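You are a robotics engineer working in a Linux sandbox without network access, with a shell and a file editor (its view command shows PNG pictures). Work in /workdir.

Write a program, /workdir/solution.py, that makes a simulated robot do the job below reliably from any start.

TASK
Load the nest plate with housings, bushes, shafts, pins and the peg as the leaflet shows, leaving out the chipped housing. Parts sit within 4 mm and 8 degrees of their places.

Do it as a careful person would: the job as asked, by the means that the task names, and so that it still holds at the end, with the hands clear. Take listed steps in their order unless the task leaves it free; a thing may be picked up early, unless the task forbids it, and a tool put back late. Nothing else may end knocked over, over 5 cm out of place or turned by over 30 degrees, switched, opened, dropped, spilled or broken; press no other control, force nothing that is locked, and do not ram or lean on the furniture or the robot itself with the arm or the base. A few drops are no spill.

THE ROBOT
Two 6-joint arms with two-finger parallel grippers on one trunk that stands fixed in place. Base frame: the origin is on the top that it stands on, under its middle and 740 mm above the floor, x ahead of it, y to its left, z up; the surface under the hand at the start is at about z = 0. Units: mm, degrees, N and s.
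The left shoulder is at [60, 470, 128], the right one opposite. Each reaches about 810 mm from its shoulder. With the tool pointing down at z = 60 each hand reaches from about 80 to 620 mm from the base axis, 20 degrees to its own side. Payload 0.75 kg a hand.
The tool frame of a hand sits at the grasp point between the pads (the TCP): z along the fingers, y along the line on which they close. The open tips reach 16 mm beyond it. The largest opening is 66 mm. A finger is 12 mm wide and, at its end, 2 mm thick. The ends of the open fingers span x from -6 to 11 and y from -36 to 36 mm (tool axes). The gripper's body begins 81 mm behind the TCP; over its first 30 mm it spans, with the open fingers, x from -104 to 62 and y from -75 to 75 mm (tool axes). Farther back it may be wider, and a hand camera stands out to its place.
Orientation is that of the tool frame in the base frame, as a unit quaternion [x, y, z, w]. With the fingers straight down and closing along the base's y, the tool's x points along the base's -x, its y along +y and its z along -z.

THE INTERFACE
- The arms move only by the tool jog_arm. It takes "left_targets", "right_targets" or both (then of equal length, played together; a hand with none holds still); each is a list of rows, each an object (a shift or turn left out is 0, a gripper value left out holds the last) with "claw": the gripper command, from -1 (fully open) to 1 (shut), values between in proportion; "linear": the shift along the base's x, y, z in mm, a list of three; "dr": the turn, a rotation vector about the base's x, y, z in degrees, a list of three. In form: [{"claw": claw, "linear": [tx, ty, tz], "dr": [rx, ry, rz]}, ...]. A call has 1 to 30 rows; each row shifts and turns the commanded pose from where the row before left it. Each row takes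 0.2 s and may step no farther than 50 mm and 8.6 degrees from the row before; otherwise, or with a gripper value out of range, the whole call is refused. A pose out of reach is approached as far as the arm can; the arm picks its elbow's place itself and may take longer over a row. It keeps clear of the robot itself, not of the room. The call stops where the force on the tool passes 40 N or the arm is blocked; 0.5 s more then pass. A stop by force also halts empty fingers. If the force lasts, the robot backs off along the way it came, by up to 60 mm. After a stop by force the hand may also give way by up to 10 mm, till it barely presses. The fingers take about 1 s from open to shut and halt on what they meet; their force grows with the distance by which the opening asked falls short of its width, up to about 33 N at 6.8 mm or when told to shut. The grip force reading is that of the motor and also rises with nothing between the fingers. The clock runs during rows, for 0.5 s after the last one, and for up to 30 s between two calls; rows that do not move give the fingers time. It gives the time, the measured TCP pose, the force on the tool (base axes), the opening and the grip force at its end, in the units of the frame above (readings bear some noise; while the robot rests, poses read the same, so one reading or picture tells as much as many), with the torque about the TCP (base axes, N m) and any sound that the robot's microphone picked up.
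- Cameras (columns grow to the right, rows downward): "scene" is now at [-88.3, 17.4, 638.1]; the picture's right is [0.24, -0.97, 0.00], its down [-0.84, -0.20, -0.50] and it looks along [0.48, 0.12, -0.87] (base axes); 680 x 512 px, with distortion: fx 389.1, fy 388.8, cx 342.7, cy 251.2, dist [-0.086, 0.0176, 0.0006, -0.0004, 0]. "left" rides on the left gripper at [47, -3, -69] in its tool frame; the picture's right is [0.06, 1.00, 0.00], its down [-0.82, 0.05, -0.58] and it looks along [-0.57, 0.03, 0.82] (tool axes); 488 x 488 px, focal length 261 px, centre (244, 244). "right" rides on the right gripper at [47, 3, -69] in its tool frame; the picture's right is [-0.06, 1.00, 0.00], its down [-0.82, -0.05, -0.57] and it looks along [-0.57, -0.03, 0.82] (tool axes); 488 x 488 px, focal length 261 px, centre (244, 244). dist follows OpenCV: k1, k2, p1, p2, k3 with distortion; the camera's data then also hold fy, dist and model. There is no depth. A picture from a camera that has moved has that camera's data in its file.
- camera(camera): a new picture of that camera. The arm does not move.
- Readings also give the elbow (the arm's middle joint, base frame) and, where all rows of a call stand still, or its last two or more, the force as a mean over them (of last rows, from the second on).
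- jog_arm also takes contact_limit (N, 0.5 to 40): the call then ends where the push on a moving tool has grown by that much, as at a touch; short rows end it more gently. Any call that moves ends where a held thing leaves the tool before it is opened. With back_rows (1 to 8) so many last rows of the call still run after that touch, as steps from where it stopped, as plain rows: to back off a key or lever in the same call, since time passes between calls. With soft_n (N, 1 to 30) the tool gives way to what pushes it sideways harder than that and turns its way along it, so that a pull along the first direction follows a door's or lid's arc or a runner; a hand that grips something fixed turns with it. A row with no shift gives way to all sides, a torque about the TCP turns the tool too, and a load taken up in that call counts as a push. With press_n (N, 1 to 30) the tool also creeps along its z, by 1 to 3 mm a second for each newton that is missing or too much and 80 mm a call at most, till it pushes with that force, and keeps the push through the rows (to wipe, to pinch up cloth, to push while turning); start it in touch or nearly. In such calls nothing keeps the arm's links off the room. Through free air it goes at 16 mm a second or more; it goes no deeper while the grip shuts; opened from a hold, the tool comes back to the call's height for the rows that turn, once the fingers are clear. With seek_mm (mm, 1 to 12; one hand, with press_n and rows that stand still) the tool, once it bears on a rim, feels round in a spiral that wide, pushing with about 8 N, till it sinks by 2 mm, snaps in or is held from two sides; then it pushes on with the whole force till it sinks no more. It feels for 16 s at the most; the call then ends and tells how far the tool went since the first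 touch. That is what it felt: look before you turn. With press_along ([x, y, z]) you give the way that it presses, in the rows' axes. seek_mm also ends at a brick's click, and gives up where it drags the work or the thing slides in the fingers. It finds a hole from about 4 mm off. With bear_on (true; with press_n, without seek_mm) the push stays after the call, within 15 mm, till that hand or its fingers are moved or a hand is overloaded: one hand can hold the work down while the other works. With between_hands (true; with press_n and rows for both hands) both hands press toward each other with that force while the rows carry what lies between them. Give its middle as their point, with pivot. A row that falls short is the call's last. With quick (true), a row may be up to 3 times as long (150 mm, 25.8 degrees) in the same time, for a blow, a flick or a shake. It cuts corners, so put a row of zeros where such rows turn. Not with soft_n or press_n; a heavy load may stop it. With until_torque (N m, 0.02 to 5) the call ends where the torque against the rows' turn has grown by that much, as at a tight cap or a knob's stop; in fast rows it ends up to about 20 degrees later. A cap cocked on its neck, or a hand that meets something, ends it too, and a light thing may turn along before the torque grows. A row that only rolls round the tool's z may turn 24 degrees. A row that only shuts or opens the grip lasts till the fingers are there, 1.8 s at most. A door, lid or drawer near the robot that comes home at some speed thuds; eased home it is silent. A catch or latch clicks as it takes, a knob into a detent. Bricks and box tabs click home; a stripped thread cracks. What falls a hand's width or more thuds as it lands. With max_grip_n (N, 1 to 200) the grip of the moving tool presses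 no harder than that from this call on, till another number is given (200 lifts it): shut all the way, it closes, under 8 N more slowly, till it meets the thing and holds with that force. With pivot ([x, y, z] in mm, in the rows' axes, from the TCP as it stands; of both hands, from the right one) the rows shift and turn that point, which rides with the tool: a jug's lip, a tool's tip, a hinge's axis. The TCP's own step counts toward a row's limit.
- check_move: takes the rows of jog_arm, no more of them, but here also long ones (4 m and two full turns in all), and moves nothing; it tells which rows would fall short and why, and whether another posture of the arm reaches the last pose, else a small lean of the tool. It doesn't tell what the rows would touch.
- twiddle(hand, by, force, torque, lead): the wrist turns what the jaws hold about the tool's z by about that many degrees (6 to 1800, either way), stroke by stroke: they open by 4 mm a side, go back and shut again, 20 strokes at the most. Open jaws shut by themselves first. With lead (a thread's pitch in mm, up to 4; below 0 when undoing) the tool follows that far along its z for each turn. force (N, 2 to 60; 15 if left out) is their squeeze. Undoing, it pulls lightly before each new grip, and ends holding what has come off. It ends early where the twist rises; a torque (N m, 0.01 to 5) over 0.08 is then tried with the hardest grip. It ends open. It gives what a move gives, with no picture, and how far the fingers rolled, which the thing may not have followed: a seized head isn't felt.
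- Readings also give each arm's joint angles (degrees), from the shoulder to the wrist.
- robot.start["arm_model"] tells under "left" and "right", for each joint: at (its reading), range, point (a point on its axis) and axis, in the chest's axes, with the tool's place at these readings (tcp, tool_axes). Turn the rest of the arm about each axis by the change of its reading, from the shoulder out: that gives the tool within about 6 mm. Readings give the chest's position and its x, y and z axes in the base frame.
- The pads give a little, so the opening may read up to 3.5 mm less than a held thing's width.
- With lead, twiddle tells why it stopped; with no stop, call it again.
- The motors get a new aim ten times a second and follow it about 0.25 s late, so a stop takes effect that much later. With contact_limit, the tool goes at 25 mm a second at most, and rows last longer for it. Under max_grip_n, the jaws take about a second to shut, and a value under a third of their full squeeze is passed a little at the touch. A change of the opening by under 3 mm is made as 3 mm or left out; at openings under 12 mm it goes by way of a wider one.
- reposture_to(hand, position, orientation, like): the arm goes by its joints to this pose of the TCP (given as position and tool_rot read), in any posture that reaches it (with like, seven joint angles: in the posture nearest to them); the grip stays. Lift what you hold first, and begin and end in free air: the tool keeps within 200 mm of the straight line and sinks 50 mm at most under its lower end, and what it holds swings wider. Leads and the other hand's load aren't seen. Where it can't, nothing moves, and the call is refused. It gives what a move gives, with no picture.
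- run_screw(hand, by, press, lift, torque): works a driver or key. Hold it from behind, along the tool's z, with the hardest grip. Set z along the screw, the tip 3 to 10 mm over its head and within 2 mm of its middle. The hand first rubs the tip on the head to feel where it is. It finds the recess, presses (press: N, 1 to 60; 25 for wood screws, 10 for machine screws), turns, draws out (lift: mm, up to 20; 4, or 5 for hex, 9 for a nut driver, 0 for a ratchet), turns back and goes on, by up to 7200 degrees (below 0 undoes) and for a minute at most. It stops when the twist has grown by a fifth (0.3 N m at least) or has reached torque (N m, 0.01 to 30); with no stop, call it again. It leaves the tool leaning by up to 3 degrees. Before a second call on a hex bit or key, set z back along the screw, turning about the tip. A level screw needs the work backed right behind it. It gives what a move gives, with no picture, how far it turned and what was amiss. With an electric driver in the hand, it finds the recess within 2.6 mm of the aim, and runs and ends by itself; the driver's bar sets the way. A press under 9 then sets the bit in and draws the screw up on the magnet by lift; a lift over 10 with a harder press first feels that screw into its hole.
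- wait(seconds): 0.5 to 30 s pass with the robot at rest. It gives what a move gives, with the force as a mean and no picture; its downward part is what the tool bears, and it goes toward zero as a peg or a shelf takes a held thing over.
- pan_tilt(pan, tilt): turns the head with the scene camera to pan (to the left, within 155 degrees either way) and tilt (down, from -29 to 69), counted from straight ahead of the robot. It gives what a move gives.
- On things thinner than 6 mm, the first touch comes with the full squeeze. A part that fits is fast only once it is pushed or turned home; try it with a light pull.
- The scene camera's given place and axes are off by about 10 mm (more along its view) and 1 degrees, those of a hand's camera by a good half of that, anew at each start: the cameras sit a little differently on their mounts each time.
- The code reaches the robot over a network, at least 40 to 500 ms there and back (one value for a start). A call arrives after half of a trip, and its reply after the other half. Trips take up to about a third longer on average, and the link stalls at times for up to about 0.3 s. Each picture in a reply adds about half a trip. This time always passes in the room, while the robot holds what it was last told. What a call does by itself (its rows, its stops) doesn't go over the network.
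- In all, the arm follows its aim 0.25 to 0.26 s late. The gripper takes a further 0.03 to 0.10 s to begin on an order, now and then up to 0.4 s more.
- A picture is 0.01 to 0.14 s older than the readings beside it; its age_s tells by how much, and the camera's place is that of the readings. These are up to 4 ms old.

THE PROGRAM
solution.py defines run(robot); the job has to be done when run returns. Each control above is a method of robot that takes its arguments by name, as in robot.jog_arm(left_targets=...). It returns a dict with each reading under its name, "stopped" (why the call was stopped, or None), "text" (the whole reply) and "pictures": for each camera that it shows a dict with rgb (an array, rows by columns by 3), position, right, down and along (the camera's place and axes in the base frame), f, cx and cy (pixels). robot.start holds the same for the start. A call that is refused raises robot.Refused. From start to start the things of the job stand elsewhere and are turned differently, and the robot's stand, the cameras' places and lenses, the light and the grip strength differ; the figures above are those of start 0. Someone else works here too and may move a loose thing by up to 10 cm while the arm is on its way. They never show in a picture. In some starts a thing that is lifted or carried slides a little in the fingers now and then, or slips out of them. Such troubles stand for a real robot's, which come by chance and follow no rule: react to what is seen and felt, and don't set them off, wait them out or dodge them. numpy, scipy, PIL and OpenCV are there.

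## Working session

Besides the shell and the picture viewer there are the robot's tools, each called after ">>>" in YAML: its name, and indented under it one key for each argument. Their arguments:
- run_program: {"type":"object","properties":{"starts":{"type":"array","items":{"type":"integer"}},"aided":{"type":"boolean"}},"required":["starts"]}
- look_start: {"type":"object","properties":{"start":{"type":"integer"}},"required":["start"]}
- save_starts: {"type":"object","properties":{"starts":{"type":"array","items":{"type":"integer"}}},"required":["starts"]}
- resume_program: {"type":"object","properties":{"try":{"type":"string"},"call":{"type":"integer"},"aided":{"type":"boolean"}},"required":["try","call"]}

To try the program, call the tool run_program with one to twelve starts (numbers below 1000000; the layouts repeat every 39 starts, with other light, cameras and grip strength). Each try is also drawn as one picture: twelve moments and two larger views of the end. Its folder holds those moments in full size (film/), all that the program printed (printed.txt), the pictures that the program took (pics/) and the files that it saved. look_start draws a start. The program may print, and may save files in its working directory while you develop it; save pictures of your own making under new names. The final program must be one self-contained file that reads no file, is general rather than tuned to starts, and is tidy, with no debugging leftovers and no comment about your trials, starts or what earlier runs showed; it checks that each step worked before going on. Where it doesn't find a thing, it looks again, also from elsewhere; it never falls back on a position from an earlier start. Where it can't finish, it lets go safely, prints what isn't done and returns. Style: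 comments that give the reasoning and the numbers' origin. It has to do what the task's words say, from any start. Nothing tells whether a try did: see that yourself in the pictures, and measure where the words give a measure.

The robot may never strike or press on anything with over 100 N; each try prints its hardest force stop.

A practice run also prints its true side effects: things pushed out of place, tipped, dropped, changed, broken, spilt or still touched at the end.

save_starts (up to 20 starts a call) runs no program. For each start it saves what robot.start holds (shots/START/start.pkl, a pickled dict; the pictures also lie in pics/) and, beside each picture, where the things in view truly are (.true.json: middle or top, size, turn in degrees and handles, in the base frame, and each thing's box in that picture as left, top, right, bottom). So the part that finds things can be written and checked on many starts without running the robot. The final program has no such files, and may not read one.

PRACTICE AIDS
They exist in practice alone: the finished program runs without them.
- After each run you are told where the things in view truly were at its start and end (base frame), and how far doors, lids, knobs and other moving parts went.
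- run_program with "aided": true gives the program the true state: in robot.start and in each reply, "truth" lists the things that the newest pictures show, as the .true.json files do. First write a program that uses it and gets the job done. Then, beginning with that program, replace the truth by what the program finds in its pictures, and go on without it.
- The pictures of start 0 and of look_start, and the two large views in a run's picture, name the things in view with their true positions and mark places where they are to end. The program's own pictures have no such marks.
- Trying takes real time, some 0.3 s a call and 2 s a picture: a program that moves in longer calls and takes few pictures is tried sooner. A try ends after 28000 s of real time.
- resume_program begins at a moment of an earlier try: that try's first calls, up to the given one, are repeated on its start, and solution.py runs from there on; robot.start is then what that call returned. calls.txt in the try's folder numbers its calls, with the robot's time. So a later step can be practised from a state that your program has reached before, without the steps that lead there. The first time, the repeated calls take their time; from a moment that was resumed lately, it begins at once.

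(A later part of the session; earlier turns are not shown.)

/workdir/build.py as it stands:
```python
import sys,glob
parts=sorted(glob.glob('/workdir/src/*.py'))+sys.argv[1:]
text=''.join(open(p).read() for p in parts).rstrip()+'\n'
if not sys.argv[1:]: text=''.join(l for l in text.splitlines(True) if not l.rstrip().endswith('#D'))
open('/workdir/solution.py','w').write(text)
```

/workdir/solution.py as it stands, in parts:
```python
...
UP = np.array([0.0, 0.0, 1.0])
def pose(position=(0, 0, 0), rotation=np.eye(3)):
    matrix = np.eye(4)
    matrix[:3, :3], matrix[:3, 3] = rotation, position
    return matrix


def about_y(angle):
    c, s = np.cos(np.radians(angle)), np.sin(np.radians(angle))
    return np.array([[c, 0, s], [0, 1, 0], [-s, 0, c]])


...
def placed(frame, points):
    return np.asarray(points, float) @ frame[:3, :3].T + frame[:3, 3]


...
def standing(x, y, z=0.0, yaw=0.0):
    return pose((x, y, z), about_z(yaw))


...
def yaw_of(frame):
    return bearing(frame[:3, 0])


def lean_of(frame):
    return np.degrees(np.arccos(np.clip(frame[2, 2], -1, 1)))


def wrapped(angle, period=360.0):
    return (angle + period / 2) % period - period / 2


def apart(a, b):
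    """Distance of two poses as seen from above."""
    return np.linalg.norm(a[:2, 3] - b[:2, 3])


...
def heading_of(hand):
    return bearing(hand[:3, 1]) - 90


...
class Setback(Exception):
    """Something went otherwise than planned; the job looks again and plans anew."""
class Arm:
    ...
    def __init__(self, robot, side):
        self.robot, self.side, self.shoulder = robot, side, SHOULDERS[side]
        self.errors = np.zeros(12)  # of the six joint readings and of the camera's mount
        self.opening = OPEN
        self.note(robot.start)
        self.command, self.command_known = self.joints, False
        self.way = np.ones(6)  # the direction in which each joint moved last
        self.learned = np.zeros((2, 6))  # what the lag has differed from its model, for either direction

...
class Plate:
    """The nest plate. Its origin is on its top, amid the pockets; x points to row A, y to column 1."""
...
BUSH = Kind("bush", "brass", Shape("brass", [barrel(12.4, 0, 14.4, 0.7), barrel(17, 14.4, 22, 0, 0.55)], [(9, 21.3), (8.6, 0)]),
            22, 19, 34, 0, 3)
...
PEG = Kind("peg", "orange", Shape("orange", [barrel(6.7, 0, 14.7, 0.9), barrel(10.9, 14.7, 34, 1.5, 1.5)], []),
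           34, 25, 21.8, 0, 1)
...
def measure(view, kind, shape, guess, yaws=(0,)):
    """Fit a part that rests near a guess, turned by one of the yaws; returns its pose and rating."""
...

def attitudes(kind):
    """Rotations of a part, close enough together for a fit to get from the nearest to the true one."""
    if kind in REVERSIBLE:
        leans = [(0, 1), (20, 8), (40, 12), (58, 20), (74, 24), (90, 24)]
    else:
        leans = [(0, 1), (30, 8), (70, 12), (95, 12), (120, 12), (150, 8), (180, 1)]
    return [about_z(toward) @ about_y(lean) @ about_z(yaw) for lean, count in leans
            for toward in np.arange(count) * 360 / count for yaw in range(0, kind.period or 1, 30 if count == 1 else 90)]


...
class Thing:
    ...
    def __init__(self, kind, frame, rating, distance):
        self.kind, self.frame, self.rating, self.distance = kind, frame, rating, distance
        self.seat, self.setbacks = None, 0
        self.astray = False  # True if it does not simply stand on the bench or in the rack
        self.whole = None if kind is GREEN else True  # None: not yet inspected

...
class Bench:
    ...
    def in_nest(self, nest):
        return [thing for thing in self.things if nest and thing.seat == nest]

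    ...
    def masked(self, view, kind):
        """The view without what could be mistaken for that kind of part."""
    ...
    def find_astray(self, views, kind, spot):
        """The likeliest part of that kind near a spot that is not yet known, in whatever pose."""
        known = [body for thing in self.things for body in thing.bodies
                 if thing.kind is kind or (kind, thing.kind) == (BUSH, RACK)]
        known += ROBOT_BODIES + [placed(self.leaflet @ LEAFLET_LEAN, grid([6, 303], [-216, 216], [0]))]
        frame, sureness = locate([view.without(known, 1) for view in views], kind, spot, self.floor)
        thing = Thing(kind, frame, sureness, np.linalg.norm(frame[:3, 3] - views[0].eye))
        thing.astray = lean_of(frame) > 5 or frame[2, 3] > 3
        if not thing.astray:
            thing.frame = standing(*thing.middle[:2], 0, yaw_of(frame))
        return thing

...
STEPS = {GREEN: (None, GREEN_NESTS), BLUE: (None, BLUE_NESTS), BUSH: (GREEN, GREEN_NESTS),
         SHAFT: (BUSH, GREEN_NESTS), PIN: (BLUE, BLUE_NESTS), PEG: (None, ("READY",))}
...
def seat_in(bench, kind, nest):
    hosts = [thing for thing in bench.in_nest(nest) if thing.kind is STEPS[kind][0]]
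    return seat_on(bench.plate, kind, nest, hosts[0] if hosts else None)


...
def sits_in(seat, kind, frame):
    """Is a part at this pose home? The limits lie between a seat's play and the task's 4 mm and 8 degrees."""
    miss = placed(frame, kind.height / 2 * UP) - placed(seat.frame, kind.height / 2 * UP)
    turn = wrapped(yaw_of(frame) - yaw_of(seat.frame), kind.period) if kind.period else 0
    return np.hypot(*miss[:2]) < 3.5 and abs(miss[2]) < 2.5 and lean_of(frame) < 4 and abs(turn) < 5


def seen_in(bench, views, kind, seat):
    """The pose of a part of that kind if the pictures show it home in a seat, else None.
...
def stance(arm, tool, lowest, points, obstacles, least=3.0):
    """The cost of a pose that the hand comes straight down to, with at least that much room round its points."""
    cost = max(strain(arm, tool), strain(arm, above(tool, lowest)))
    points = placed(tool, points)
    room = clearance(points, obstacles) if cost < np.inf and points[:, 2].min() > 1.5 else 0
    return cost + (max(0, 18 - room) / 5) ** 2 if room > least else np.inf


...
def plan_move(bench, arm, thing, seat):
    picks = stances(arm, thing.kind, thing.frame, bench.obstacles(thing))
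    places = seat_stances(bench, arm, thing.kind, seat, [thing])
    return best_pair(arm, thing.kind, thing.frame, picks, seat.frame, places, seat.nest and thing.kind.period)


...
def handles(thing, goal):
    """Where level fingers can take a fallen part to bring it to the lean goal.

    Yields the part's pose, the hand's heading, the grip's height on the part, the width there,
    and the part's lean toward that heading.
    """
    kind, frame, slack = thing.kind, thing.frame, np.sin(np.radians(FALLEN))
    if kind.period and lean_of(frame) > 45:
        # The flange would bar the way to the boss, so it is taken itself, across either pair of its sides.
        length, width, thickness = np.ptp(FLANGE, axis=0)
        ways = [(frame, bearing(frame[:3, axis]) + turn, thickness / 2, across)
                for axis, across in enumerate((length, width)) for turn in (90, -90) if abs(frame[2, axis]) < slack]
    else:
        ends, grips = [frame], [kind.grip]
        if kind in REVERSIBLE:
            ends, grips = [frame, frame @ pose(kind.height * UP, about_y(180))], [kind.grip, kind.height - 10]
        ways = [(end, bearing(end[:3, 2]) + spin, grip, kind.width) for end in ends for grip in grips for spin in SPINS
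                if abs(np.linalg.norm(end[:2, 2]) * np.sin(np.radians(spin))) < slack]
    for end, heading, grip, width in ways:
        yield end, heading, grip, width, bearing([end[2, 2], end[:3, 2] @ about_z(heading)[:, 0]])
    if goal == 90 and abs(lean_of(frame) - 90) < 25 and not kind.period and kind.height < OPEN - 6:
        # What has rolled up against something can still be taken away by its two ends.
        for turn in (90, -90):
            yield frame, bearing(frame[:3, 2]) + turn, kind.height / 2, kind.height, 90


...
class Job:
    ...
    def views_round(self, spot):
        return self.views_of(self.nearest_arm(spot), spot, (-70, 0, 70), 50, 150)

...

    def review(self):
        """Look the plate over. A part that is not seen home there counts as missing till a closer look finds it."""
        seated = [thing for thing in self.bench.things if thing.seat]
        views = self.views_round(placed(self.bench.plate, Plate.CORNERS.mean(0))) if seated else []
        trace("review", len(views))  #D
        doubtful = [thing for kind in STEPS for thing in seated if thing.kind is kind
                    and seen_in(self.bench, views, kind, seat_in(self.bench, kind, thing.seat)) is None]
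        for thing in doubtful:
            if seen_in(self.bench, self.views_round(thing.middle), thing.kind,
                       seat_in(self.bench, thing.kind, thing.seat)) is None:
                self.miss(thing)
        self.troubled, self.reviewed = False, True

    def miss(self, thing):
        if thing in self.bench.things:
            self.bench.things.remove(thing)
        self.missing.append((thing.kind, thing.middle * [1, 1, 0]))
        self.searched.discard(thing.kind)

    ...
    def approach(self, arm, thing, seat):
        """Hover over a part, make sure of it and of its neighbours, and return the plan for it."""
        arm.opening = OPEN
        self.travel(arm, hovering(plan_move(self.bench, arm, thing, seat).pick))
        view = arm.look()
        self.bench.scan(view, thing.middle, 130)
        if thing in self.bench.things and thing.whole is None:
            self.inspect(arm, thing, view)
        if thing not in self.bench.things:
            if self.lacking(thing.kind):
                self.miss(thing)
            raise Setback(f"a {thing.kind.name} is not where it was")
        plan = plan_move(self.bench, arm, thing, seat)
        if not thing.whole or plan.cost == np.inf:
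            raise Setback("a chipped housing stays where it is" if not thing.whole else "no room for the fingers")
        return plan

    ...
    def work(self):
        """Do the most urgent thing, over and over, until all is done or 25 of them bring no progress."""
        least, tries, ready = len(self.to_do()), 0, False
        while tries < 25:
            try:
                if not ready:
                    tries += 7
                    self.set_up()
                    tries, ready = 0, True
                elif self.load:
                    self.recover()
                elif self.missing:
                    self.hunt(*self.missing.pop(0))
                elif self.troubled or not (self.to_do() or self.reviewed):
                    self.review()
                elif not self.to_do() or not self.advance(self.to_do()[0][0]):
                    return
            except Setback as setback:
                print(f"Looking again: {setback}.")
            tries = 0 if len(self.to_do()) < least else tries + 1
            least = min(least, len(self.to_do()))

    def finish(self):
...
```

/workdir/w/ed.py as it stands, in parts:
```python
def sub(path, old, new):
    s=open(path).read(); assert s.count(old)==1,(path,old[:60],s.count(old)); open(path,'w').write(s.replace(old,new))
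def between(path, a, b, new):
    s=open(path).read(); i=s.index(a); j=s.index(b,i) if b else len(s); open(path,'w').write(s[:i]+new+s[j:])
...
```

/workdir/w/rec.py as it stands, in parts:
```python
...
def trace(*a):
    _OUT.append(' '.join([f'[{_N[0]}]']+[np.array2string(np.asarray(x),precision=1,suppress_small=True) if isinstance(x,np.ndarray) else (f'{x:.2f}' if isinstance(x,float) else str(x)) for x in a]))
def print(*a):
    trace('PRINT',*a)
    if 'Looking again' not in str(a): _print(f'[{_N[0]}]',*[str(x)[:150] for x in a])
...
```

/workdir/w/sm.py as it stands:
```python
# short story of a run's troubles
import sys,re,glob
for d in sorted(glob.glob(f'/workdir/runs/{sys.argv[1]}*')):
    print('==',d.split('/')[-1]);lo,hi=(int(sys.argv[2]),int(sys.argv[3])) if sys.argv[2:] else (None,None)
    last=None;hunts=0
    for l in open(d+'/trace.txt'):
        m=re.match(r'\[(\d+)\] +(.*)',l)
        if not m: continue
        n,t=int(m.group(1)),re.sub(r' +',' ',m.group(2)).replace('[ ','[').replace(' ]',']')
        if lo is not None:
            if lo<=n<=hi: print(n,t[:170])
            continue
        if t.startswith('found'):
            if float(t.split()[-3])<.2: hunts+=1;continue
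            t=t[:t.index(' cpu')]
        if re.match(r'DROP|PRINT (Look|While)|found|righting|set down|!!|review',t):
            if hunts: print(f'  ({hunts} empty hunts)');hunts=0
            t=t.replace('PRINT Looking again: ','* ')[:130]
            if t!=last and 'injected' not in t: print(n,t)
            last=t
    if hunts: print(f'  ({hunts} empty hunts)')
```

View /workdir/w/a.jpg

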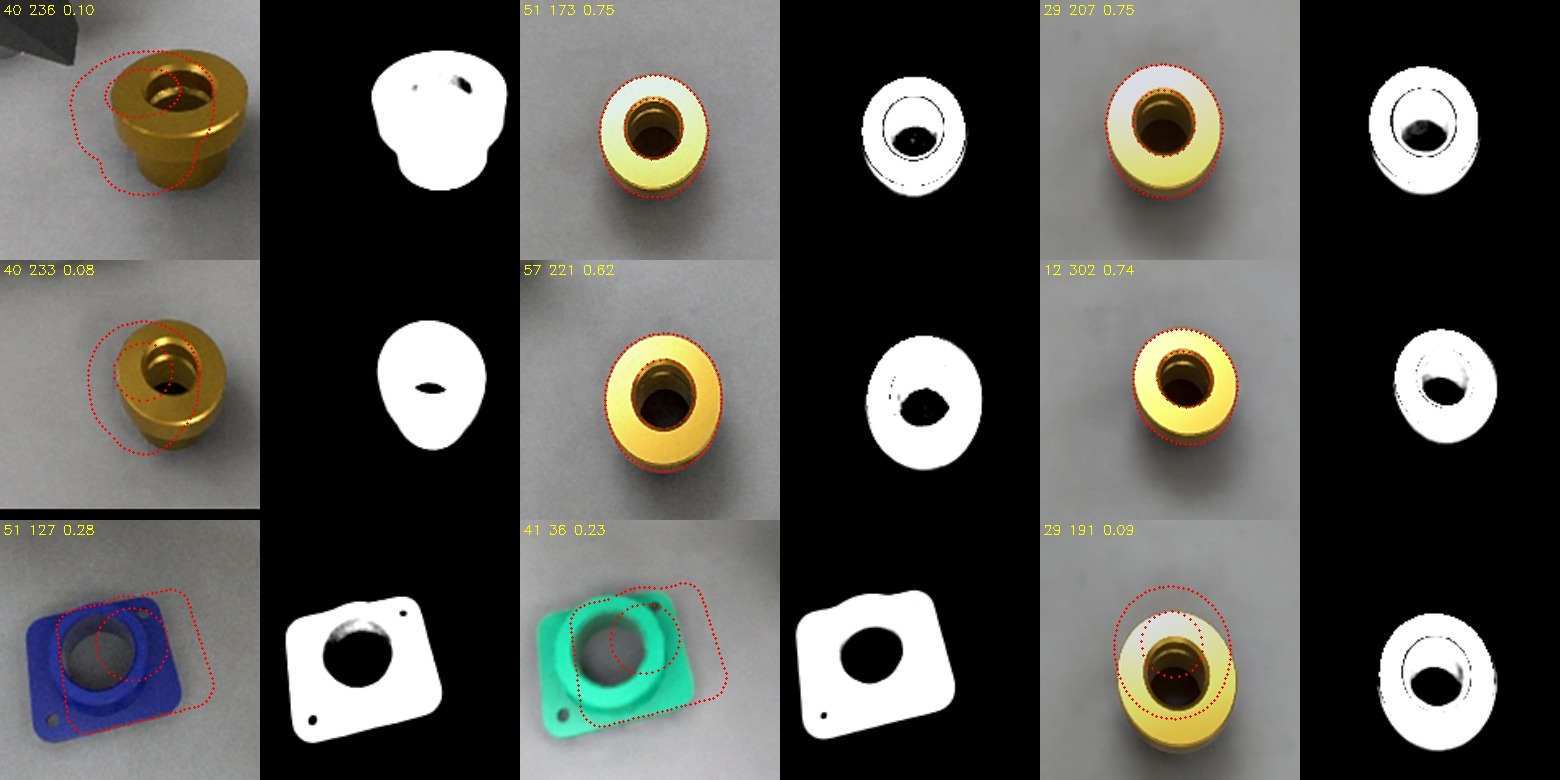

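```bash
cd /workdir && cat > /tmp/e2.py <<'E'
exec(open('/workdir/w/ed.py').read())
between(J,'    def review(self):','    def miss(self, thing):','''    def unseen(self, stack, views):
        """Measure a nest's parts anew, from the bottom up; returns those that are not seen home."""
        lost = []
        for thing in stack:
            seat = seat_in(self.bench, thing.kind, thing.seat)
            # A shaft hides most of its bush, which cannot go anywhere without it.
            covered = thing.kind is BUSH and thing is not stack[-1]
            frame = seat.frame if covered else seen_in(self.bench, views, thing.kind, seat)
            if frame is None:
                lost.append(thing)
            else:
                thing.frame = standing(*frame[:2, 3], seat.frame[2, 3], yaw_of(frame))
        return lost

    def review(self):
        """Look the plate over. A part that is not seen home, even from close by, counts as missing."""
        stacks = [sorted(self.bench.in_nest(nest), key=lambda thing: list(STEPS).index(thing.kind))
                  for nest in [*Plate.NESTS, "READY"] if self.bench.in_nest(nest)]
        overview = self.views_round(placed(self.bench.plate, Plate.CORNERS.mean(0))) if stacks else []
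        trace("review", len(overview))  #D
        for stack in stacks:
            doubtful = self.unseen(stack, overview)
            for thing in self.unseen(stack, self.views_round(stack[0].middle)) if doubtful else []:
                if thing in doubtful:
                    self.miss(thing)
        self.troubled, self.reviewed = False, True

''')
sub(P,'''    return np.hypot(*miss[:2]) < 3.5 and abs(miss[2]) < 2.5 and''','''    return np.hypot(*miss[:2]) < 3.5 and -5 < miss[2] < 2.5 and''')
sub(P,'''    return cost + (max(0, 18 - room) / 5) ** 2 if room > least else np.inf''','''    # Glare, a blind spot or a snag may be why a try failed, so the next one comes from another side.
    cost += 2 * sum(apart(tool, other) < 40 and abs(wrapped(heading_of(tool) - heading_of(other))) < 25
                    for other in arm.shunned)
    return cost + (max(0, 18 - room) / 5) ** 2 if room > least else np.inf''')
sub(A,'''        self.way = np.ones(6)''','''        self.shunned = []  # the poses in which something went wrong
        self.way = np.ones(6)''')
sub(J,'''                print(f"Looking again: {setback}.")
''','''                print(f"Looking again: {setback}.")
                if self.working:
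                    self.working.shunned.append(self.working.tool)
''')
sub(J,'''        plan = plan_move(self.bench, arm, thing, seat)
        if not thing.whole or''','''        if thing.kind in (BUSH, PEG) and not thing.seen_round:
            # From above these look much alike either way up.
            upright, inverted = (measure(self.bench.masked(view, thing.kind), thing.kind, thing.kind.shape, frame)[1]
                                 for frame in (thing.frame, upside_down(thing.kind, thing.frame)))
            if inverted > upright - 0.05:
                self.miss(thing)
                raise Setback(f"a {thing.kind.name} may be standing on its head")
        plan = plan_move(self.bench, arm, thing, seat)
        if not thing.whole or''')
sub(F,'''def attitudes(kind):''','''def upside_down(kind, frame):
    return frame @ pose(kind.height * UP, about_y(180))


def attitudes(kind):''')
sub(P,'''frame @ pose(kind.height * UP, about_y(180))]''','''upside_down(kind, frame)]''')
sub(F,'''        self.whole = None if kind''','''        self.seen_round = False  # True if its pose was found in pictures from several sides
        self.whole = None if kind''')
sub(F,'''        thing.astray = lean_of(frame) > 5 or frame[2, 3] > 3
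''','''        thing.astray, thing.seen_round = lean_of(frame) > 5 or frame[2, 3] > 3, True
''')
E
python3 /tmp/e2.py && cat w/ed.py && python3 build.py w/rec.py && python3 -c "import ast;ast.parse(open('solution.py').read())" && python3 w/sm.py 018_start40 60 90 && python3 w/sm.py 018_start40 420 470 | head -20; python3 w/sm.py 018_start38 145 175
```

```text
def sub(path, old, new):
    s=open(path).read(); assert s.count(old)==1,(path,old[:60],s.count(old)); open(path,'w').write(s.replace(old,new))
def between(path, a, b, new):
    s=open(path).read(); i=s.index(a); j=s.index(b,i) if b else len(s); open(path,'w').write(s[:i]+new+s[j:])
G,A,V,S,R,C,F,P,J=['/workdir/src/'+n+'.py' for n in '10_geometry 20_arm 30_view 40_shapes 50_room 60_calibration 65_finding 70_planning 80_job'.split()]
== 018_start40
60 descend 1 [-0.1 0.9 0.4]
61 grasp miss [-1. 0.6 -0.5]
62 width 39.20
66 held [-0.7 0.2 -4.7 -0.2 -0.9 0.2] 0.93 124
66 seat [0.1 1.3 0.1] 0.97 75
68 held [-0.5 0.2 -5.1 0.2 -0.8 0.1] 0.89 125
68 seat [0.3 1.2 0.2] 0.95 61
70 held [-0.9 0.1 -4.3 -0.1 -1.2 -0.1] 0.89 124
70 seat [0.5 1. 0.7] 0.95 64
71 descend 1 [0.1 0.1 0.7]
72 plunge [-0. 0.6 0.2]
76 seat [-0.2 1. -0.1] 0.98 116
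76 seen green housing B2 [0.8 -0.4 0. 0. 0. -0.2] 0.98 [1.]
76 green housing right [214.9 157.1] -> A3
79 corners [np.True_, None, np.True_, None]
81 corners [np.True_, np.True_, np.True_, None]
83 corners [np.True_, np.True_, np.True_, None]
85 corners [np.True_, np.True_, np.True_, None]
85 PRINT Looking again: a green housing could not be seen all round.
85 green housing left [443.9 201.6] -> A3
88 corners [None, None, None, np.False_]
88 PRINT Looking again: a chipped housing stays where it is.
88 green housing right [214.1 156.6] -> A3
== 018_start40
421 host [-0. 0.1 -0.] 0.97 40
421 seen shaft A1 [-2.2 1.9 0.7 0.9 1.1 -0.] 0.89 [1.]
421 pin right [523.7 -266.9] -> B3
423 PRINT Looking again: a pin is not where it was.
429 hunt pin [523.7 -266.9 0.] 3
429 found [584.3 -137.8 27.] lean 63.28 0.05 cpu 9.92
429 pin right [536.6 -285.7] -> B3
431 plan 0.19 [514.9 21.3 42. 8.7 0.] [432.2 58.7 55.8 2.2 0.]
433 close look [-0.2 0.4 0.] 0.84
434 descend 1 [-0.8 -0.1 -0.8]
435 grasp miss [-0.2 0.4 0.2]
436 width 23.80
440 held [0. -0.1 0.6 -0.1 -0.1 0.3] 0.90 78
440 host [1.6 -0.2 0.] 0.87 94
442 held [0. -0.1 0.6 -0.1 -0.1 -0.] 0.97 79
442 host [0.3 -0.4 0.] 0.84 101
444 held [0.1 -0.1 0.6 -0. -0.1 -0.1] 0.94 77
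444 host [0.4 -0.8 0.] 0.89 97
448 descend 3 [-0.2 -0.9 3.1]
== 018_start38
145 plunge [0.1 -0.9 1.1]
149 seat [1.1 0.2 0.2] 1.00 33
149 seen blue housing B3 [-0.7 0. 0. -0. 0. -0.2] 0.95 [1.]
149 blue housing left [201.9 444.2] -> A2
151 PRINT Looking again: no room for the fingers.
151 blue housing left [197.6 444.2] -> [310. 315.]
153 plan 2.73 [146.6 -10.7 24.4 0.9 -15.] [300.4 -31.8 24.4 1.8 -15.]
155 close look [0.4 -0.1 0.1] 0.95
156 descend 1 [-1.1 0.8 -2.2]
157 grasp miss [-0.2 0.6 1.1]
158 width 35.40
163 held [-0.6 -0. 1.3 0.2 -0. 0.6] 0.92 116
169 set down [2.1 2.8 -1.5] 0.03 0.86
169 blue housing left [312.6 316.7] -> A2
171 plan 4.62 [299.6 -31.6 25. -27.4 0.] [516. -59.7 39.2 44.8 0.]
173 close look [-0. 0. 0.2] 0.99
174 descend 1 [0. -0. 0.1]
175 grasp miss [0.6 -0.5 -0.9]
```

>>> run_program:
  starts: [66,79,90,68,85,30,31,32,35,37,75,45]
  aided: true

```text
start 66: the program ran to its end; ended at 900 s after 504 calls; force stops 0; side effects: none; picture: runs/019_start66/film.png
truly, at the start (base frame, mm): printed housing middle [539.0, 287.0, 10.0], turned 83.0 degrees; printed housing middle [332.0, 337.0, 12.0], turned -84.0 degrees; flanged bush middle [563.0, -461.0, 11.0], turned 40.0 degrees; steel shaft middle [344.0, -275.0, 38.0], turned -88.0 degrees; thick pin middle [339.0, -473.0, 29.0], turned 59.0 degrees; printed housing middle [197.0, 408.0, 10.0], turned -103.0 degrees; printed housing middle [488.0, -53.0, 12.0], turned -144.0 degrees; flanged bush middle [104.0, -194.0, 11.0], turned 11.0 degrees; steel shaft middle [347.0, -331.0, 38.0], turned -88.0 degrees; thick pin middle [96.0, -256.0, 29.0], turned 48.0 degrees; printed housing middle [473.0, 72.0, 10.0], turned -171.0 degrees; printed housing middle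 [107.0, 262.0, 12.0], turned 39.0 degrees; flanged bush middle [313.0, -530.0, 11.0], turned 152.0 degrees; steel shaft middle [349.0, -387.0, 38.0], turned -88.0 degrees; thick pin middle [221.0, -156.0, 29.0], turned -28.0 degrees; ready peg middle [481.0, -201.0, 17.0], turned 31.0 degrees
truly, at the end (base frame, mm): printed housing middle [369.0, 61.0, 24.0], turned 90.0 degrees; printed housing middle [368.0, -24.0, 26.0], turned -91.0 degrees; flanged bush middle [368.0, 60.0, 31.0], turned 101.0 degrees; steel shaft middle [368.0, -109.0, 47.0], turned -87.0 degrees; thick pin middle [281.0, 60.0, 43.0], turned 135.0 degrees; printed housing middle [281.0, -22.0, 24.0], turned -90.0 degrees; printed housing middle [283.0, -107.0, 26.0], turned -90.0 degrees; flanged bush middle [368.0, -109.0, 31.0], turned -18.0 degrees; steel shaft middle [281.0, -23.0, 47.0], turned -72.0 degrees; thick pin middle [368.0, -24.0, 43.0], turned 33.0 degrees; printed housing middle [368.0, -109.0, 24.0], turned 90.0 degrees; printed housing middle [282.0, 61.0, 26.0], turned 90.0 degrees; flanged bush middle [281.0, -23.0, 31.0], turned -178.0 degrees; steel shaft middle [368.0, 60.0, 47.0], turned -41.0 degrees; thick pin middle [284.0, -107.0, 43.0], turned 33.0 degrees; ready peg middle [368.0, -182.0, 35.0], turned -154.0 degrees
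[504] The plate is loaded.

start 79: the program ran to its end; ended at 1092 s after 630 calls; force stops 3, the hardest at 47 N; side effects: none; picture: runs/019_start79/film.png
truly, at the start (base frame, mm): printed housing middle [215.0, 155.0, 10.0], turned 143.0 degrees; printed housing middle [115.0, 281.0, 12.0], turned 36.0 degrees; flanged bush middle [639.0, -284.0, 11.0], turned -65.0 degrees; steel shaft middle [259.0, -273.0, 38.0], turned -97.0 degrees; thick pin middle [608.0, -425.0, 29.0], turned -121.0 degrees; printed housing middle [235.0, 465.0, 10.0], turned 11.0 degrees; printed housing middle [326.0, 334.0, 12.0], turned -112.0 degrees; flanged bush middle [514.0, -98.0, 11.0], turned -152.0 degrees; steel shaft middle [252.0, -329.0, 38.0], turned -97.0 degrees; thick pin middle [660.0, -196.0, 29.0], turned 168.0 degrees; printed housing middle [297.0, 204.0, 10.0], turned -97.0 degrees; printed housing middle [427.0, 444.0, 12.0], turned 129.0 degrees; flanged bush middle [366.0, -502.0, 11.0], turned 9.0 degrees; steel shaft middle [245.0, -384.0, 38.0], turned -97.0 degrees; thick pin middle [531.0, -291.0, 29.0], turned -113.0 degrees; ready peg middle [452.0, -272.0, 17.0], turned 162.0 degrees
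truly, at the end (base frame, mm): printed housing middle [367.0, -108.0, 24.0], turned 90.0 degrees; printed housing middle [369.0, -22.0, 26.0], turned 90.0 degrees; flanged bush middle [370.0, 63.0, 31.0], turned -40.0 degrees; steel shaft middle [282.0, -23.0, 47.0], turned -81.0 degrees; thick pin middle [370.0, -21.0, 43.0], turned -63.0 degrees; printed housing middle [282.0, -23.0, 24.0], turned -90.0 degrees; printed housing middle [282.0, 63.0, 26.0], turned -90.0 degrees; flanged bush middle [282.0, -23.0, 31.0], turned -137.0 degrees; steel shaft middle [370.0, 63.0, 47.0], turned -65.0 degrees; thick pin middle [281.0, 63.0, 43.0], turned -55.0 degrees; printed housing middle [369.0, 63.0, 24.0], turned -90.0 degrees; printed housing middle [283.0, -107.0, 26.0], turned 90.0 degrees; flanged bush middle [367.0, -109.0, 31.0], turned 60.0 degrees; steel shaft middle [368.0, -109.0, 47.0], turned -97.0 degrees; thick pin middle [283.0, -107.0, 43.0], turned -82.0 degrees; ready peg middle [368.0, -182.0, 35.0], turned -177.0 degrees
[630] The plate is loaded.

start 90: the program ran to its end; ended at 976 s after 565 calls; force stops 0; side effects: none; picture: runs/019_start90/film.png
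truly, at the start (base frame, mm): printed housing middle [138.0, 124.0, 10.0], turned -62.0 degrees; printed housing middle [424.0, 398.0, 12.0], turned -110.0 degrees; flanged bush middle [494.0, -6.0, 11.0], turned 93.0 degrees; steel shaft middle [252.0, -254.0, 38.0], turned -95.0 degrees; thick pin middle [484.0, -145.0, 29.0], turned 143.0 degrees; printed housing middle [326.0, 415.0, 10.0], turned 69.0 degrees; printed housing middle [347.0, 296.0, 12.0], turned 91.0 degrees; flanged bush middle [61.0, -219.0, 11.0], turned -178.0 degrees; steel shaft middle [247.0, -310.0, 38.0], turned -95.0 degrees; thick pin middle [378.0, -156.0, 29.0], turned 109.0 degrees; printed housing middle [235.0, 334.0, 10.0], turned 123.0 degrees; printed housing middle [542.0, 409.0, 12.0], turned 62.0 degrees; flanged bush middle [223.0, -175.0, 11.0], turned -156.0 degrees; steel shaft middle [242.0, -366.0, 38.0], turned -95.0 degrees; thick pin middle [384.0, -412.0, 29.0], turned 173.0 degrees; ready peg middle [426.0, -103.0, 17.0], turned 135.0 degrees
truly, at the end (base frame, mm): printed housing middle [369.0, 161.0, 24.0], turned -90.0 degrees; printed housing middle [283.0, -7.0, 26.0], turned -90.0 degrees; flanged bush middle [369.0, 161.0, 31.0], turned 79.0 degrees; steel shaft middle [368.0, -6.0, 47.0], turned -110.0 degrees; thick pin middle [282.0, 162.0, 43.0], turned -165.0 degrees; printed housing middle [282.0, 76.0, 24.0], turned 90.0 degrees; printed housing middle [282.0, 162.0, 26.0], turned 89.0 degrees; flanged bush middle [282.0, 75.0, 31.0], turned 151.0 degrees; steel shaft middle [369.0, 161.0, 47.0], turned -37.0 degrees; thick pin middle [283.0, -8.0, 43.0], turned 124.0 degrees; printed housing middle [368.0, -7.0, 24.0], turned 90.0 degrees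; printed housing middle [367.0, 76.0, 26.0], turned 90.0 degrees; flanged bush middle [368.0, -6.0, 31.0], turned -169.0 degrees; steel shaft middle [282.0, 75.0, 47.0], turned -64.0 degrees; thick pin middle [366.0, 76.0, 43.0], turned -118.0 degrees; ready peg middle [368.0, -82.0, 35.0], turned -179.0 degrees
[565] The plate is loaded.

start 68: the program ran to its end; ended at 860 s after 542 calls; force stops 0; side effects: none; picture: runs/019_start68/film.png
truly, at the start (base frame, mm): printed housing middle [301.0, 297.0, 10.0], turned 73.0 degrees; printed housing middle [188.0, 402.0, 12.0], turned 89.0 degrees; flanged bush middle [456.0, -7.0, 11.0], turned 97.0 degrees; steel shaft middle [309.0, -230.0, 38.0], turned -79.0 degrees; thick pin middle [243.0, -446.0, 29.0], turned 155.0 degrees; printed housing middle [108.0, 191.0, 10.0], turned 97.0 degrees; printed housing middle [534.0, 512.0, 12.0], turned 151.0 degrees; flanged bush middle [492.0, -86.0, 11.0], turned -46.0 degrees; steel shaft middle [319.0, -285.0, 38.0], turned -79.0 degrees; thick pin middle [71.0, -297.0, 29.0], turned 120.0 degrees; printed housing middle [387.0, 420.0, 10.0], turned -155.0 degrees; printed housing middle [329.0, 531.0, 12.0], turned -108.0 degrees; flanged bush middle [75.0, -185.0, 11.0], turned 71.0 degrees; steel shaft middle [330.0, -340.0, 38.0], turned -79.0 degrees; thick pin middle [216.0, -207.0, 29.0], turned 109.0 degrees; ready peg middle [558.0, -276.0, 17.0], turned -109.0 degrees
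truly, at the end (base frame, mm): printed housing middle [369.0, 163.0, 24.0], turned 90.0 degrees; printed housing middle [369.0, 78.0, 26.0], turned 91.0 degrees; flanged bush middle [369.0, 163.0, 31.0], turned 81.0 degrees; steel shaft middle [369.0, 163.0, 47.0], turned 9.0 degrees; thick pin middle [284.0, 163.0, 43.0], turned -102.0 degrees; printed housing middle [367.0, -7.0, 24.0], turned 89.0 degrees; printed housing middle [283.0, 162.0, 26.0], turned 90.0 degrees; flanged bush middle [282.0, 77.0, 31.0], turned -17.0 degrees; steel shaft middle [282.0, 77.0, 47.0], turned -33.0 degrees; thick pin middle [284.0, -7.0, 43.0], turned 89.0 degrees; printed housing middle [282.0, 77.0, 24.0], turned 90.0 degrees; printed housing middle [283.0, -7.0, 26.0], turned 90.0 degrees; flanged bush middle [368.0, -7.0, 31.0], turned 42.0 degrees; steel shaft middle [368.0, -7.0, 47.0], turned -39.0 degrees; thick pin middle [369.0, 78.0, 43.0], turned 136.0 degrees; ready peg middle [368.0, -82.0, 35.0], turned -65.0 degrees
[542] The plate is loaded.

start 85: the program ran to its end; ended at 735 s after 463 calls; force stops 0; side effects: none; picture: runs/019_start85/film.png
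truly, at the start (base frame, mm): printed housing middle [129.0, 38.0, 10.0], turned -161.0 degrees; printed housing middle [81.0, 255.0, 12.0], turned -55.0 degrees; flanged bush middle [396.0, -230.0, 11.0], turned 54.0 degrees; steel shaft middle [219.0, -272.0, 38.0], turned -92.0 degrees; thick pin middle [113.0, -322.0, 29.0], turned -88.0 degrees; printed housing middle [273.0, 408.0, 10.0], turned -28.0 degrees; printed housing middle [456.0, 517.0, 12.0], turned -3.0 degrees; flanged bush middle [332.0, -465.0, 11.0], turned 41.0 degrees; steel shaft middle [217.0, -327.0, 38.0], turned -92.0 degrees; thick pin middle [434.0, -147.0, 29.0], turned -62.0 degrees; printed housing middle [431.0, 390.0, 10.0], turned 16.0 degrees; printed housing middle [168.0, 296.0, 12.0], turned 90.0 degrees; flanged bush middle [356.0, -353.0, 11.0], turned 164.0 degrees; steel shaft middle [214.0, -383.0, 38.0], turned -92.0 degrees; thick pin middle [125.0, -112.0, 29.0], turned 111.0 degrees; ready peg middle [385.0, 10.0, 17.0], turned -171.0 degrees
truly, at the end (base frame, mm): printed housing middle [318.0, -57.0, 24.0], turned -90.0 degrees; printed housing middle [232.0, 111.0, 26.0], turned -90.0 degrees; flanged bush middle [318.0, 113.0, 31.0], turned 86.0 degrees; steel shaft middle [231.0, 28.0, 47.0], turned -76.0 degrees; thick pin middle [232.0, -60.0, 43.0], turned -87.0 degrees; printed housing middle [231.0, 28.0, 24.0], turned -90.0 degrees; printed housing middle [232.0, -59.0, 26.0], turned -90.0 degrees; flanged bush middle [231.0, 28.0, 31.0], turned 117.0 degrees; steel shaft middle [318.0, 113.0, 47.0], turned -32.0 degrees; thick pin middle [318.0, 27.0, 43.0], turned -47.0 degrees; printed housing middle [318.0, 112.0, 24.0], turned -90.0 degrees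; printed housing middle [317.0, 26.0, 26.0], turned 90.0 degrees; flanged bush middle [317.0, -57.0, 31.0], turned -135.0 degrees; steel shaft middle [317.0, -57.0, 47.0], turned -76.0 degrees; thick pin middle [232.0, 111.0, 43.0], turned 142.0 degrees; ready peg middle [318.0, -132.0, 35.0], turned -143.0 degrees
[463] The plate is loaded.

start 30: the program ran to its end; ended at 850 s after 471 calls; force stops 0; side effects: none; picture: runs/019_start30/film.png
truly, at the start (base frame, mm): printed housing middle [140.0, -57.0, 10.0], turned 106.0 degrees; printed housing middle [509.0, 356.0, 12.0], turned 90.0 degrees; flanged bush middle [84.0, 58.0, 11.0], turned -33.0 degrees; steel shaft middle [235.0, -236.0, 38.0], turned -87.0 degrees; thick pin middle [120.0, -133.0, 29.0], turned -18.0 degrees; printed housing middle [376.0, 388.0, 10.0], turned -17.0 degrees; printed housing middle [331.0, 502.0, 12.0], turned 135.0 degrees; flanged bush middle [427.0, -118.0, 11.0], turned 36.0 degrees; steel shaft middle [237.0, -292.0, 38.0], turned -87.0 degrees; thick pin middle [385.0, -397.0, 29.0], turned -59.0 degrees; printed housing middle [132.0, 249.0, 10.0], turned 41.0 degrees; printed housing middle [40.0, 304.0, 12.0], turned 177.0 degrees; flanged bush middle [109.0, -287.0, 11.0], turned -104.0 degrees; steel shaft middle [240.0, -348.0, 38.0], turned -87.0 degrees; thick pin middle [388.0, -188.0, 29.0], turned -36.0 degrees; ready peg middle [260.0, -130.0, 17.0], turned 177.0 degrees
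truly, at the end (base frame, mm): printed housing middle [317.0, -9.0, 24.0], turned 90.0 degrees; printed housing middle [317.0, 76.0, 26.0], turned 90.0 degrees; flanged bush middle [319.0, 160.0, 31.0], turned -78.0 degrees; steel shaft middle [319.0, 161.0, 47.0], turned -42.0 degrees; thick pin middle [232.0, 162.0, 43.0], turned 13.0 degrees; printed housing middle [232.0, 76.0, 24.0], turned -90.0 degrees; printed housing middle [233.0, -9.0, 26.0], turned 90.0 degrees; flanged bush middle [232.0, 75.0, 31.0], turned 65.0 degrees; steel shaft middle [317.0, -10.0, 47.0], turned -72.0 degrees; thick pin middle [233.0, -9.0, 43.0], turned 2.0 degrees; printed housing middle [319.0, 161.0, 24.0], turned 90.0 degrees; printed housing middle [232.0, 163.0, 26.0], turned -90.0 degrees; flanged bush middle [316.0, -10.0, 31.0], turned -87.0 degrees; steel shaft middle [232.0, 76.0, 47.0], turned -43.0 degrees; thick pin middle [316.0, 75.0, 43.0], turned -20.0 degrees; ready peg middle [318.0, -82.0, 35.0], turned 147.0 degrees
[471] The plate is loaded.

start 31: the program ran to its end; ended at 783 s after 431 calls; force stops 0; side effects: none; picture: runs/019_start31/film.png
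truly, at the start (base frame, mm): printed housing middle [361.0, 353.0, 10.0], turned 154.0 degrees; printed housing middle [297.0, 238.0, 12.0], turned -28.0 degrees; flanged bush middle [162.0, -315.0, 11.0], turned -46.0 degrees; steel shaft middle [345.0, -253.0, 38.0], turned -94.0 degrees; thick pin middle [221.0, 16.0, 29.0], turned 149.0 degrees; printed housing middle [398.0, 542.0, 10.0], turned 15.0 degrees; printed housing middle [171.0, 257.0, 12.0], turned 59.0 degrees; flanged bush middle [552.0, -307.0, 11.0], turned 145.0 degrees; steel shaft middle [341.0, -308.0, 38.0], turned -94.0 degrees; thick pin middle [210.0, -438.0, 29.0], turned -140.0 degrees; printed housing middle [234.0, 403.0, 10.0], turned -120.0 degrees; printed housing middle [585.0, 256.0, 12.0], turned 11.0 degrees; flanged bush middle [137.0, -238.0, 11.0], turned -45.0 degrees; steel shaft middle [337.0, -364.0, 38.0], turned -94.0 degrees; thick pin middle [101.0, -94.0, 29.0], turned 101.0 degrees; ready peg middle [459.0, -51.0, 17.0], turned 47.0 degrees
truly, at the end (base frame, mm): printed housing middle [367.0, -59.0, 24.0], turned 90.0 degrees; printed housing middle [282.0, 111.0, 26.0], turned -90.0 degrees; flanged bush middle [368.0, -59.0, 31.0], turned -45.0 degrees; steel shaft middle [282.0, 29.0, 47.0], turned -80.0 degrees; thick pin middle [282.0, 112.0, 43.0], turned 89.0 degrees; printed housing middle [282.0, 28.0, 24.0], turned -90.0 degrees; printed housing middle [368.0, 26.0, 26.0], turned 90.0 degrees; flanged bush middle [369.0, 112.0, 31.0], turned -166.0 degrees; steel shaft middle [368.0, -59.0, 47.0], turned -95.0 degrees; thick pin middle [282.0, -59.0, 43.0], turned -66.0 degrees; printed housing middle [369.0, 112.0, 24.0], turned -90.0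 degrees; printed housing middle [282.0, -59.0, 26.0], turned -90.0 degrees; flanged bush middle [282.0, 29.0, 31.0], turned -77.0 degrees; steel shaft middle [369.0, 112.0, 47.0], turned -48.0 degrees; thick pin middle [369.0, 25.0, 43.0], turned 71.0 degrees; ready peg middle [368.0, -132.0, 35.0], turned 46.0 degrees
[431] The plate is loaded.

start 32: the program ran to its end; ended at 805 s after 475 calls; force stops 0; side effects: none; picture: runs/019_start32/film.png
truly, at the start (base frame, mm): printed housing middle [447.0, 130.0, 10.0], turned -11.0 degrees; printed housing middle [473.0, 565.0, 12.0], turned 8.0 degrees; flanged bush middle [285.0, -103.0, 11.0], turned -30.0 degrees; steel shaft middle [220.0, -169.0, 38.0], turned -90.0 degrees; thick pin middle [355.0, -225.0, 29.0], turned -126.0 degrees; printed housing middle [96.0, 286.0, 10.0], turned 13.0 degrees; printed housing middle [312.0, 396.0, 12.0], turned 20.0 degrees; flanged bush middle [23.0, -122.0, 11.0], turned -46.0 degrees; steel shaft middle [220.0, -225.0, 38.0], turned -90.0 degrees; thick pin middle [340.0, -306.0, 29.0], turned -109.0 degrees; printed housing middle [440.0, 428.0, 10.0], turned -166.0 degrees; printed housing middle [277.0, 493.0, 12.0], turned 20.0 degrees; flanged bush middle [252.0, -404.0, 11.0], turned -103.0 degrees; steel shaft middle [220.0, -281.0, 38.0], turned -90.0 degrees; thick pin middle [516.0, -182.0, 29.0], turned -41.0 degrees; ready peg middle [403.0, 66.0, 17.0], turned 139.0 degrees
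truly, at the end (base frame, mm): printed housing middle [233.0, 126.0, 24.0], turned -90.0 degrees; printed housing middle [318.0, 126.0, 26.0], turned -90.0 degrees; flanged bush middle [318.0, 214.0, 31.0], turned 0.0 degrees; steel shaft middle [319.0, 214.0, 47.0], turned -59.0 degrees; thick pin middle [233.0, 40.0, 43.0], turned -96.0 degrees; printed housing middle [318.0, 213.0, 24.0], turned 90.0 degrees; printed housing middle [233.0, 41.0, 26.0], turned -90.0 degrees; flanged bush middle [233.0, 125.0, 31.0], turned -90.0 degrees; steel shaft middle [318.0, 42.0, 47.0], turned -106.0 degrees; thick pin middle [231.0, 211.0, 43.0], turned -20.0 degrees; printed housing middle [318.0, 42.0, 24.0], turned 90.0 degrees; printed housing middle [231.0, 211.0, 26.0], turned -90.0 degrees; flanged bush middle [317.0, 42.0, 31.0], turned -59.0 degrees; steel shaft middle [233.0, 125.0, 47.0], turned -58.0 degrees; thick pin middle [318.0, 125.0, 43.0], turned 4.0 degrees; ready peg middle [318.0, -32.0, 35.0], turned 125.0 degrees
[475] The plate is loaded.

start 35: the program ran to its end; ended at 822 s after 455 calls; force stops 0; side effects: none; picture: runs/019_start35/film.png
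truly, at the start (base frame, mm): printed housing middle [517.0, 503.0, 10.0], turned -62.0 degrees; printed housing middle [117.0, 146.0, 12.0], turned 7.0 degrees; flanged bush middle [381.0, -251.0, 11.0], turned 49.0 degrees; steel shaft middle [218.0, -259.0, 38.0], turned -88.0 degrees; thick pin middle [447.0, 64.0, 29.0], turned 142.0 degrees; printed housing middle [543.0, 221.0, 10.0], turned -7.0 degrees; printed housing middle [292.0, 255.0, 12.0], turned -54.0 degrees; flanged bush middle [555.0, -369.0, 11.0], turned -29.0 degrees; steel shaft middle [220.0, -315.0, 38.0], turned -88.0 degrees; thick pin middle [442.0, -241.0, 29.0], turned 55.0 degrees; printed housing middle [589.0, 342.0, 10.0], turned -25.0 degrees; printed housing middle [107.0, 299.0, 12.0], turned 169.0 degrees; flanged bush middle [415.0, -90.0, 11.0], turned 171.0 degrees; steel shaft middle [223.0, -371.0, 38.0], turned -88.0 degrees; thick pin middle [90.0, -140.0, 29.0], turned -91.0 degrees; ready peg middle [36.0, -243.0, 17.0], turned -93.0 degrees
truly, at the end (base frame, mm): printed housing middle [318.0, 113.0, 24.0], turned -90.0 degrees; printed housing middle [319.0, 26.0, 26.0], turned 90.0 degrees; flanged bush middle [320.0, -59.0, 31.0], turned 107.0 degrees; steel shaft middle [233.0, 25.0, 47.0], turned -74.0 degrees; thick pin middle [233.0, 111.0, 43.0], turned 126.0 degrees; printed housing middle [233.0, 26.0, 24.0], turned -90.0 degrees; printed housing middle [233.0, -59.0, 26.0], turned -90.0 degrees; flanged bush middle [318.0, 114.0, 31.0], turned 14.0 degrees; steel shaft middle [318.0, 114.0, 47.0], turned -118.0 degrees; thick pin middle [319.0, 26.0, 43.0], turned 83.0 degrees; printed housing middle [319.0, -59.0, 24.0], turned -90.0 degrees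; printed housing middle [232.0, 111.0, 26.0], turned 90.0 degrees; flanged bush middle [233.0, 25.0, 31.0], turned 171.0 degrees; steel shaft middle [320.0, -59.0, 47.0], turned -74.0 degrees; thick pin middle [233.0, -59.0, 43.0], turned -106.0 degrees; ready peg middle [318.0, -132.0, 35.0], turned -139.0 degrees
[455] The plate is loaded.

start 37: the program ran to its end; ended at 927 s after 478 calls; force stops 0; side effects: none; picture: runs/019_start37/film.png
truly, at the start (base frame, mm): printed housing middle [303.0, 302.0, 10.0], turned 162.0 degrees; printed housing middle [213.0, 371.0, 12.0], turned 0.0 degrees; flanged bush middle [480.0, -59.0, 11.0], turned -108.0 degrees; steel shaft middle [320.0, -166.0, 38.0], turned -103.0 degrees; thick pin middle [444.0, -153.0, 29.0], turned 87.0 degrees; printed housing middle [253.0, 593.0, 10.0], turned 137.0 degrees; printed housing middle [335.0, 419.0, 12.0], turned -52.0 degrees; flanged bush middle [98.0, 64.0, 11.0], turned -40.0 degrees; steel shaft middle [307.0, -221.0, 38.0], turned -103.0 degrees; thick pin middle [549.0, -261.0, 29.0], turned -34.0 degrees; printed housing middle [493.0, 490.0, 10.0], turned -126.0 degrees; printed housing middle [458.0, 194.0, 12.0], turned 177.0 degrees; flanged bush middle [109.0, -16.0, 11.0], turned -157.0 degrees; steel shaft middle [295.0, -275.0, 38.0], turned -103.0 degrees; thick pin middle [354.0, -98.0, 29.0], turned 110.0 degrees; ready peg middle [491.0, -281.0, 17.0], turned 117.0 degrees
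truly, at the end (base frame, mm): printed housing middle [368.0, 42.0, 24.0], turned -90.0 degrees; printed housing middle [283.0, 41.0, 26.0], turned -90.0 degrees; flanged bush middle [369.0, 41.0, 31.0], turned -91.0 degrees; steel shaft middle [280.0, 126.0, 47.0], turned -71.0 degrees; thick pin middle [370.0, 125.0, 43.0], turned 148.0 degrees; printed housing middle [367.0, 212.0, 24.0], turned 90.0 degrees; printed housing middle [369.0, 126.0, 26.0], turned -90.0 degrees; flanged bush middle [367.0, 211.0, 31.0], turned 22.0 degrees; steel shaft middle [369.0, 41.0, 47.0], turned -87.0 degrees; thick pin middle [282.0, 41.0, 43.0], turned 13.0 degrees; printed housing middle [281.0, 126.0, 24.0], turned 90.0 degrees; printed housing middle [282.0, 212.0, 26.0], turned 90.0 degrees; flanged bush middle [280.0, 125.0, 31.0], turned -170.0 degrees; steel shaft middle [367.0, 211.0, 47.0], turned -42.0 degrees; thick pin middle [283.0, 212.0, 43.0], turned 126.0 degrees; ready peg middle [368.0, -32.0, 35.0], turned 147.0 degrees
[478] The plate is loaded.

start 75: the program ran to its end; ended at 808 s after 490 calls; force stops 0; side effects: none; picture: runs/019_start75/film.png
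truly, at the start (base frame, mm): printed housing middle [366.0, 357.0, 10.0], turned 61.0 degrees; printed housing middle [262.0, 495.0, 12.0], turned -33.0 degrees; flanged bush middle [411.0, -190.0, 11.0], turned 149.0 degrees; steel shaft middle [237.0, -203.0, 38.0], turned -88.0 degrees; thick pin middle [353.0, -330.0, 29.0], turned 162.0 degrees; printed housing middle [575.0, 483.0, 10.0], turned -21.0 degrees; printed housing middle [349.0, 534.0, 12.0], turned 109.0 degrees; flanged bush middle [456.0, -38.0, 11.0], turned -170.0 degrees; steel shaft middle [239.0, -259.0, 38.0], turned -88.0 degrees; thick pin middle [413.0, -272.0, 29.0], turned 145.0 degrees; printed housing middle [598.0, 396.0, 10.0], turned 169.0 degrees; printed housing middle [481.0, 508.0, 12.0], turned 132.0 degrees; flanged bush middle [492.0, 118.0, 11.0], turned -40.0 degrees; steel shaft middle [240.0, -315.0, 38.0], turned -88.0 degrees; thick pin middle [109.0, -58.0, 29.0], turned -163.0 degrees; ready peg middle [475.0, -110.0, 17.0], turned 47.0 degrees
truly, at the end (base frame, mm): printed housing middle [369.0, 211.0, 24.0], turned 90.0 degrees; printed housing middle [368.0, 127.0, 26.0], turned -90.0 degrees; flanged bush middle [369.0, 43.0, 31.0], turned 140.0 degrees; steel shaft middle [283.0, 129.0, 47.0], turned -75.0 degrees; thick pin middle [368.0, 127.0, 43.0], turned -124.0 degrees; printed housing middle [283.0, 128.0, 24.0], turned -90.0 degrees; printed housing middle [283.0, 212.0, 26.0], turned 90.0 degrees; flanged bush middle [283.0, 129.0, 31.0], turned -121.0 degrees; steel shaft middle [370.0, 43.0, 47.0], turned -85.0 degrees; thick pin middle [281.0, 43.0, 43.0], turned -170.0 degrees; printed housing middle [369.0, 42.0, 24.0], turned 90.0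 degrees; printed housing middle [281.0, 42.0, 26.0], turned 89.0 degrees; flanged bush middle [369.0, 211.0, 31.0], turned -38.0 degrees; steel shaft middle [370.0, 211.0, 47.0], turned -28.0 degrees; thick pin middle [283.0, 212.0, 43.0], turned -134.0 degrees; ready peg middle [368.0, -32.0, 35.0], turned 62.0 degrees
[490] The plate is loaded.

start 45: the program ran to its end; ended at 924 s after 537 calls; force stops 0; side effects: none; picture: runs/019_start45/film.png
truly, at the start (base frame, mm): printed housing middle [355.0, 381.0, 10.0], turned -165.0 degrees; printed housing middle [250.0, 553.0, 12.0], turned 88.0 degrees; flanged bush middle [474.0, -38.0, 11.0], turned 139.0 degrees; steel shaft middle [290.0, -212.0, 38.0], turned -95.0 degrees; thick pin middle [401.0, -192.0, 29.0], turned 8.0 degrees; printed housing middle [376.0, 529.0, 10.0], turned 63.0 degrees; printed housing middle [464.0, 106.0, 12.0], turned 176.0 degrees; flanged bush middle [63.0, -121.0, 11.0], turned -121.0 degrees; steel shaft middle [285.0, -268.0, 38.0], turned -95.0 degrees; thick pin middle [116.0, -65.0, 29.0], turned 118.0 degrees; printed housing middle [532.0, 423.0, 10.0], turned 157.0 degrees; printed housing middle [178.0, 233.0, 12.0], turned 124.0 degrees; flanged bush middle [526.0, -144.0, 11.0], turned -98.0 degrees; steel shaft middle [280.0, -324.0, 38.0], turned -95.0 degrees; thick pin middle [194.0, -73.0, 29.0], turned 163.0 degrees; ready peg middle [315.0, -435.0, 17.0], turned -43.0 degrees
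truly, at the end (base frame, mm): printed housing middle [281.0, 76.0, 24.0], turned 90.0 degrees; printed housing middle [283.0, 162.0, 26.0], turned 90.0 degrees; flanged bush middle [367.0, 163.0, 31.0], turned 140.0 degrees; steel shaft middle [367.0, 163.0, 47.0], turned -36.0 degrees; thick pin middle [283.0, -9.0, 43.0], turned 23.0 degrees; printed housing middle [367.0, 162.0, 24.0], turned 90.0 degrees; printed housing middle [367.0, 76.0, 26.0], turned -90.0 degrees; flanged bush middle [367.0, -7.0, 31.0], turned -152.0 degrees; steel shaft middle [281.0, 75.0, 47.0], turned -65.0 degrees; thick pin middle [282.0, 162.0, 43.0], turned 132.0 degrees; printed housing middle [367.0, -7.0, 24.0], turned 90.0 degrees; printed housing middle [283.0, -9.0, 26.0], turned 90.0 degrees; flanged bush middle [281.0, 75.0, 31.0], turned -99.0 degrees; steel shaft middle [368.0, -7.0, 47.0], turned -65.0 degrees; thick pin middle [367.0, 77.0, 43.0], turned -168.0 degrees; ready peg middle [368.0, -82.0, 35.0], turned 1.0 degrees
[537] The plate is loaded.
```

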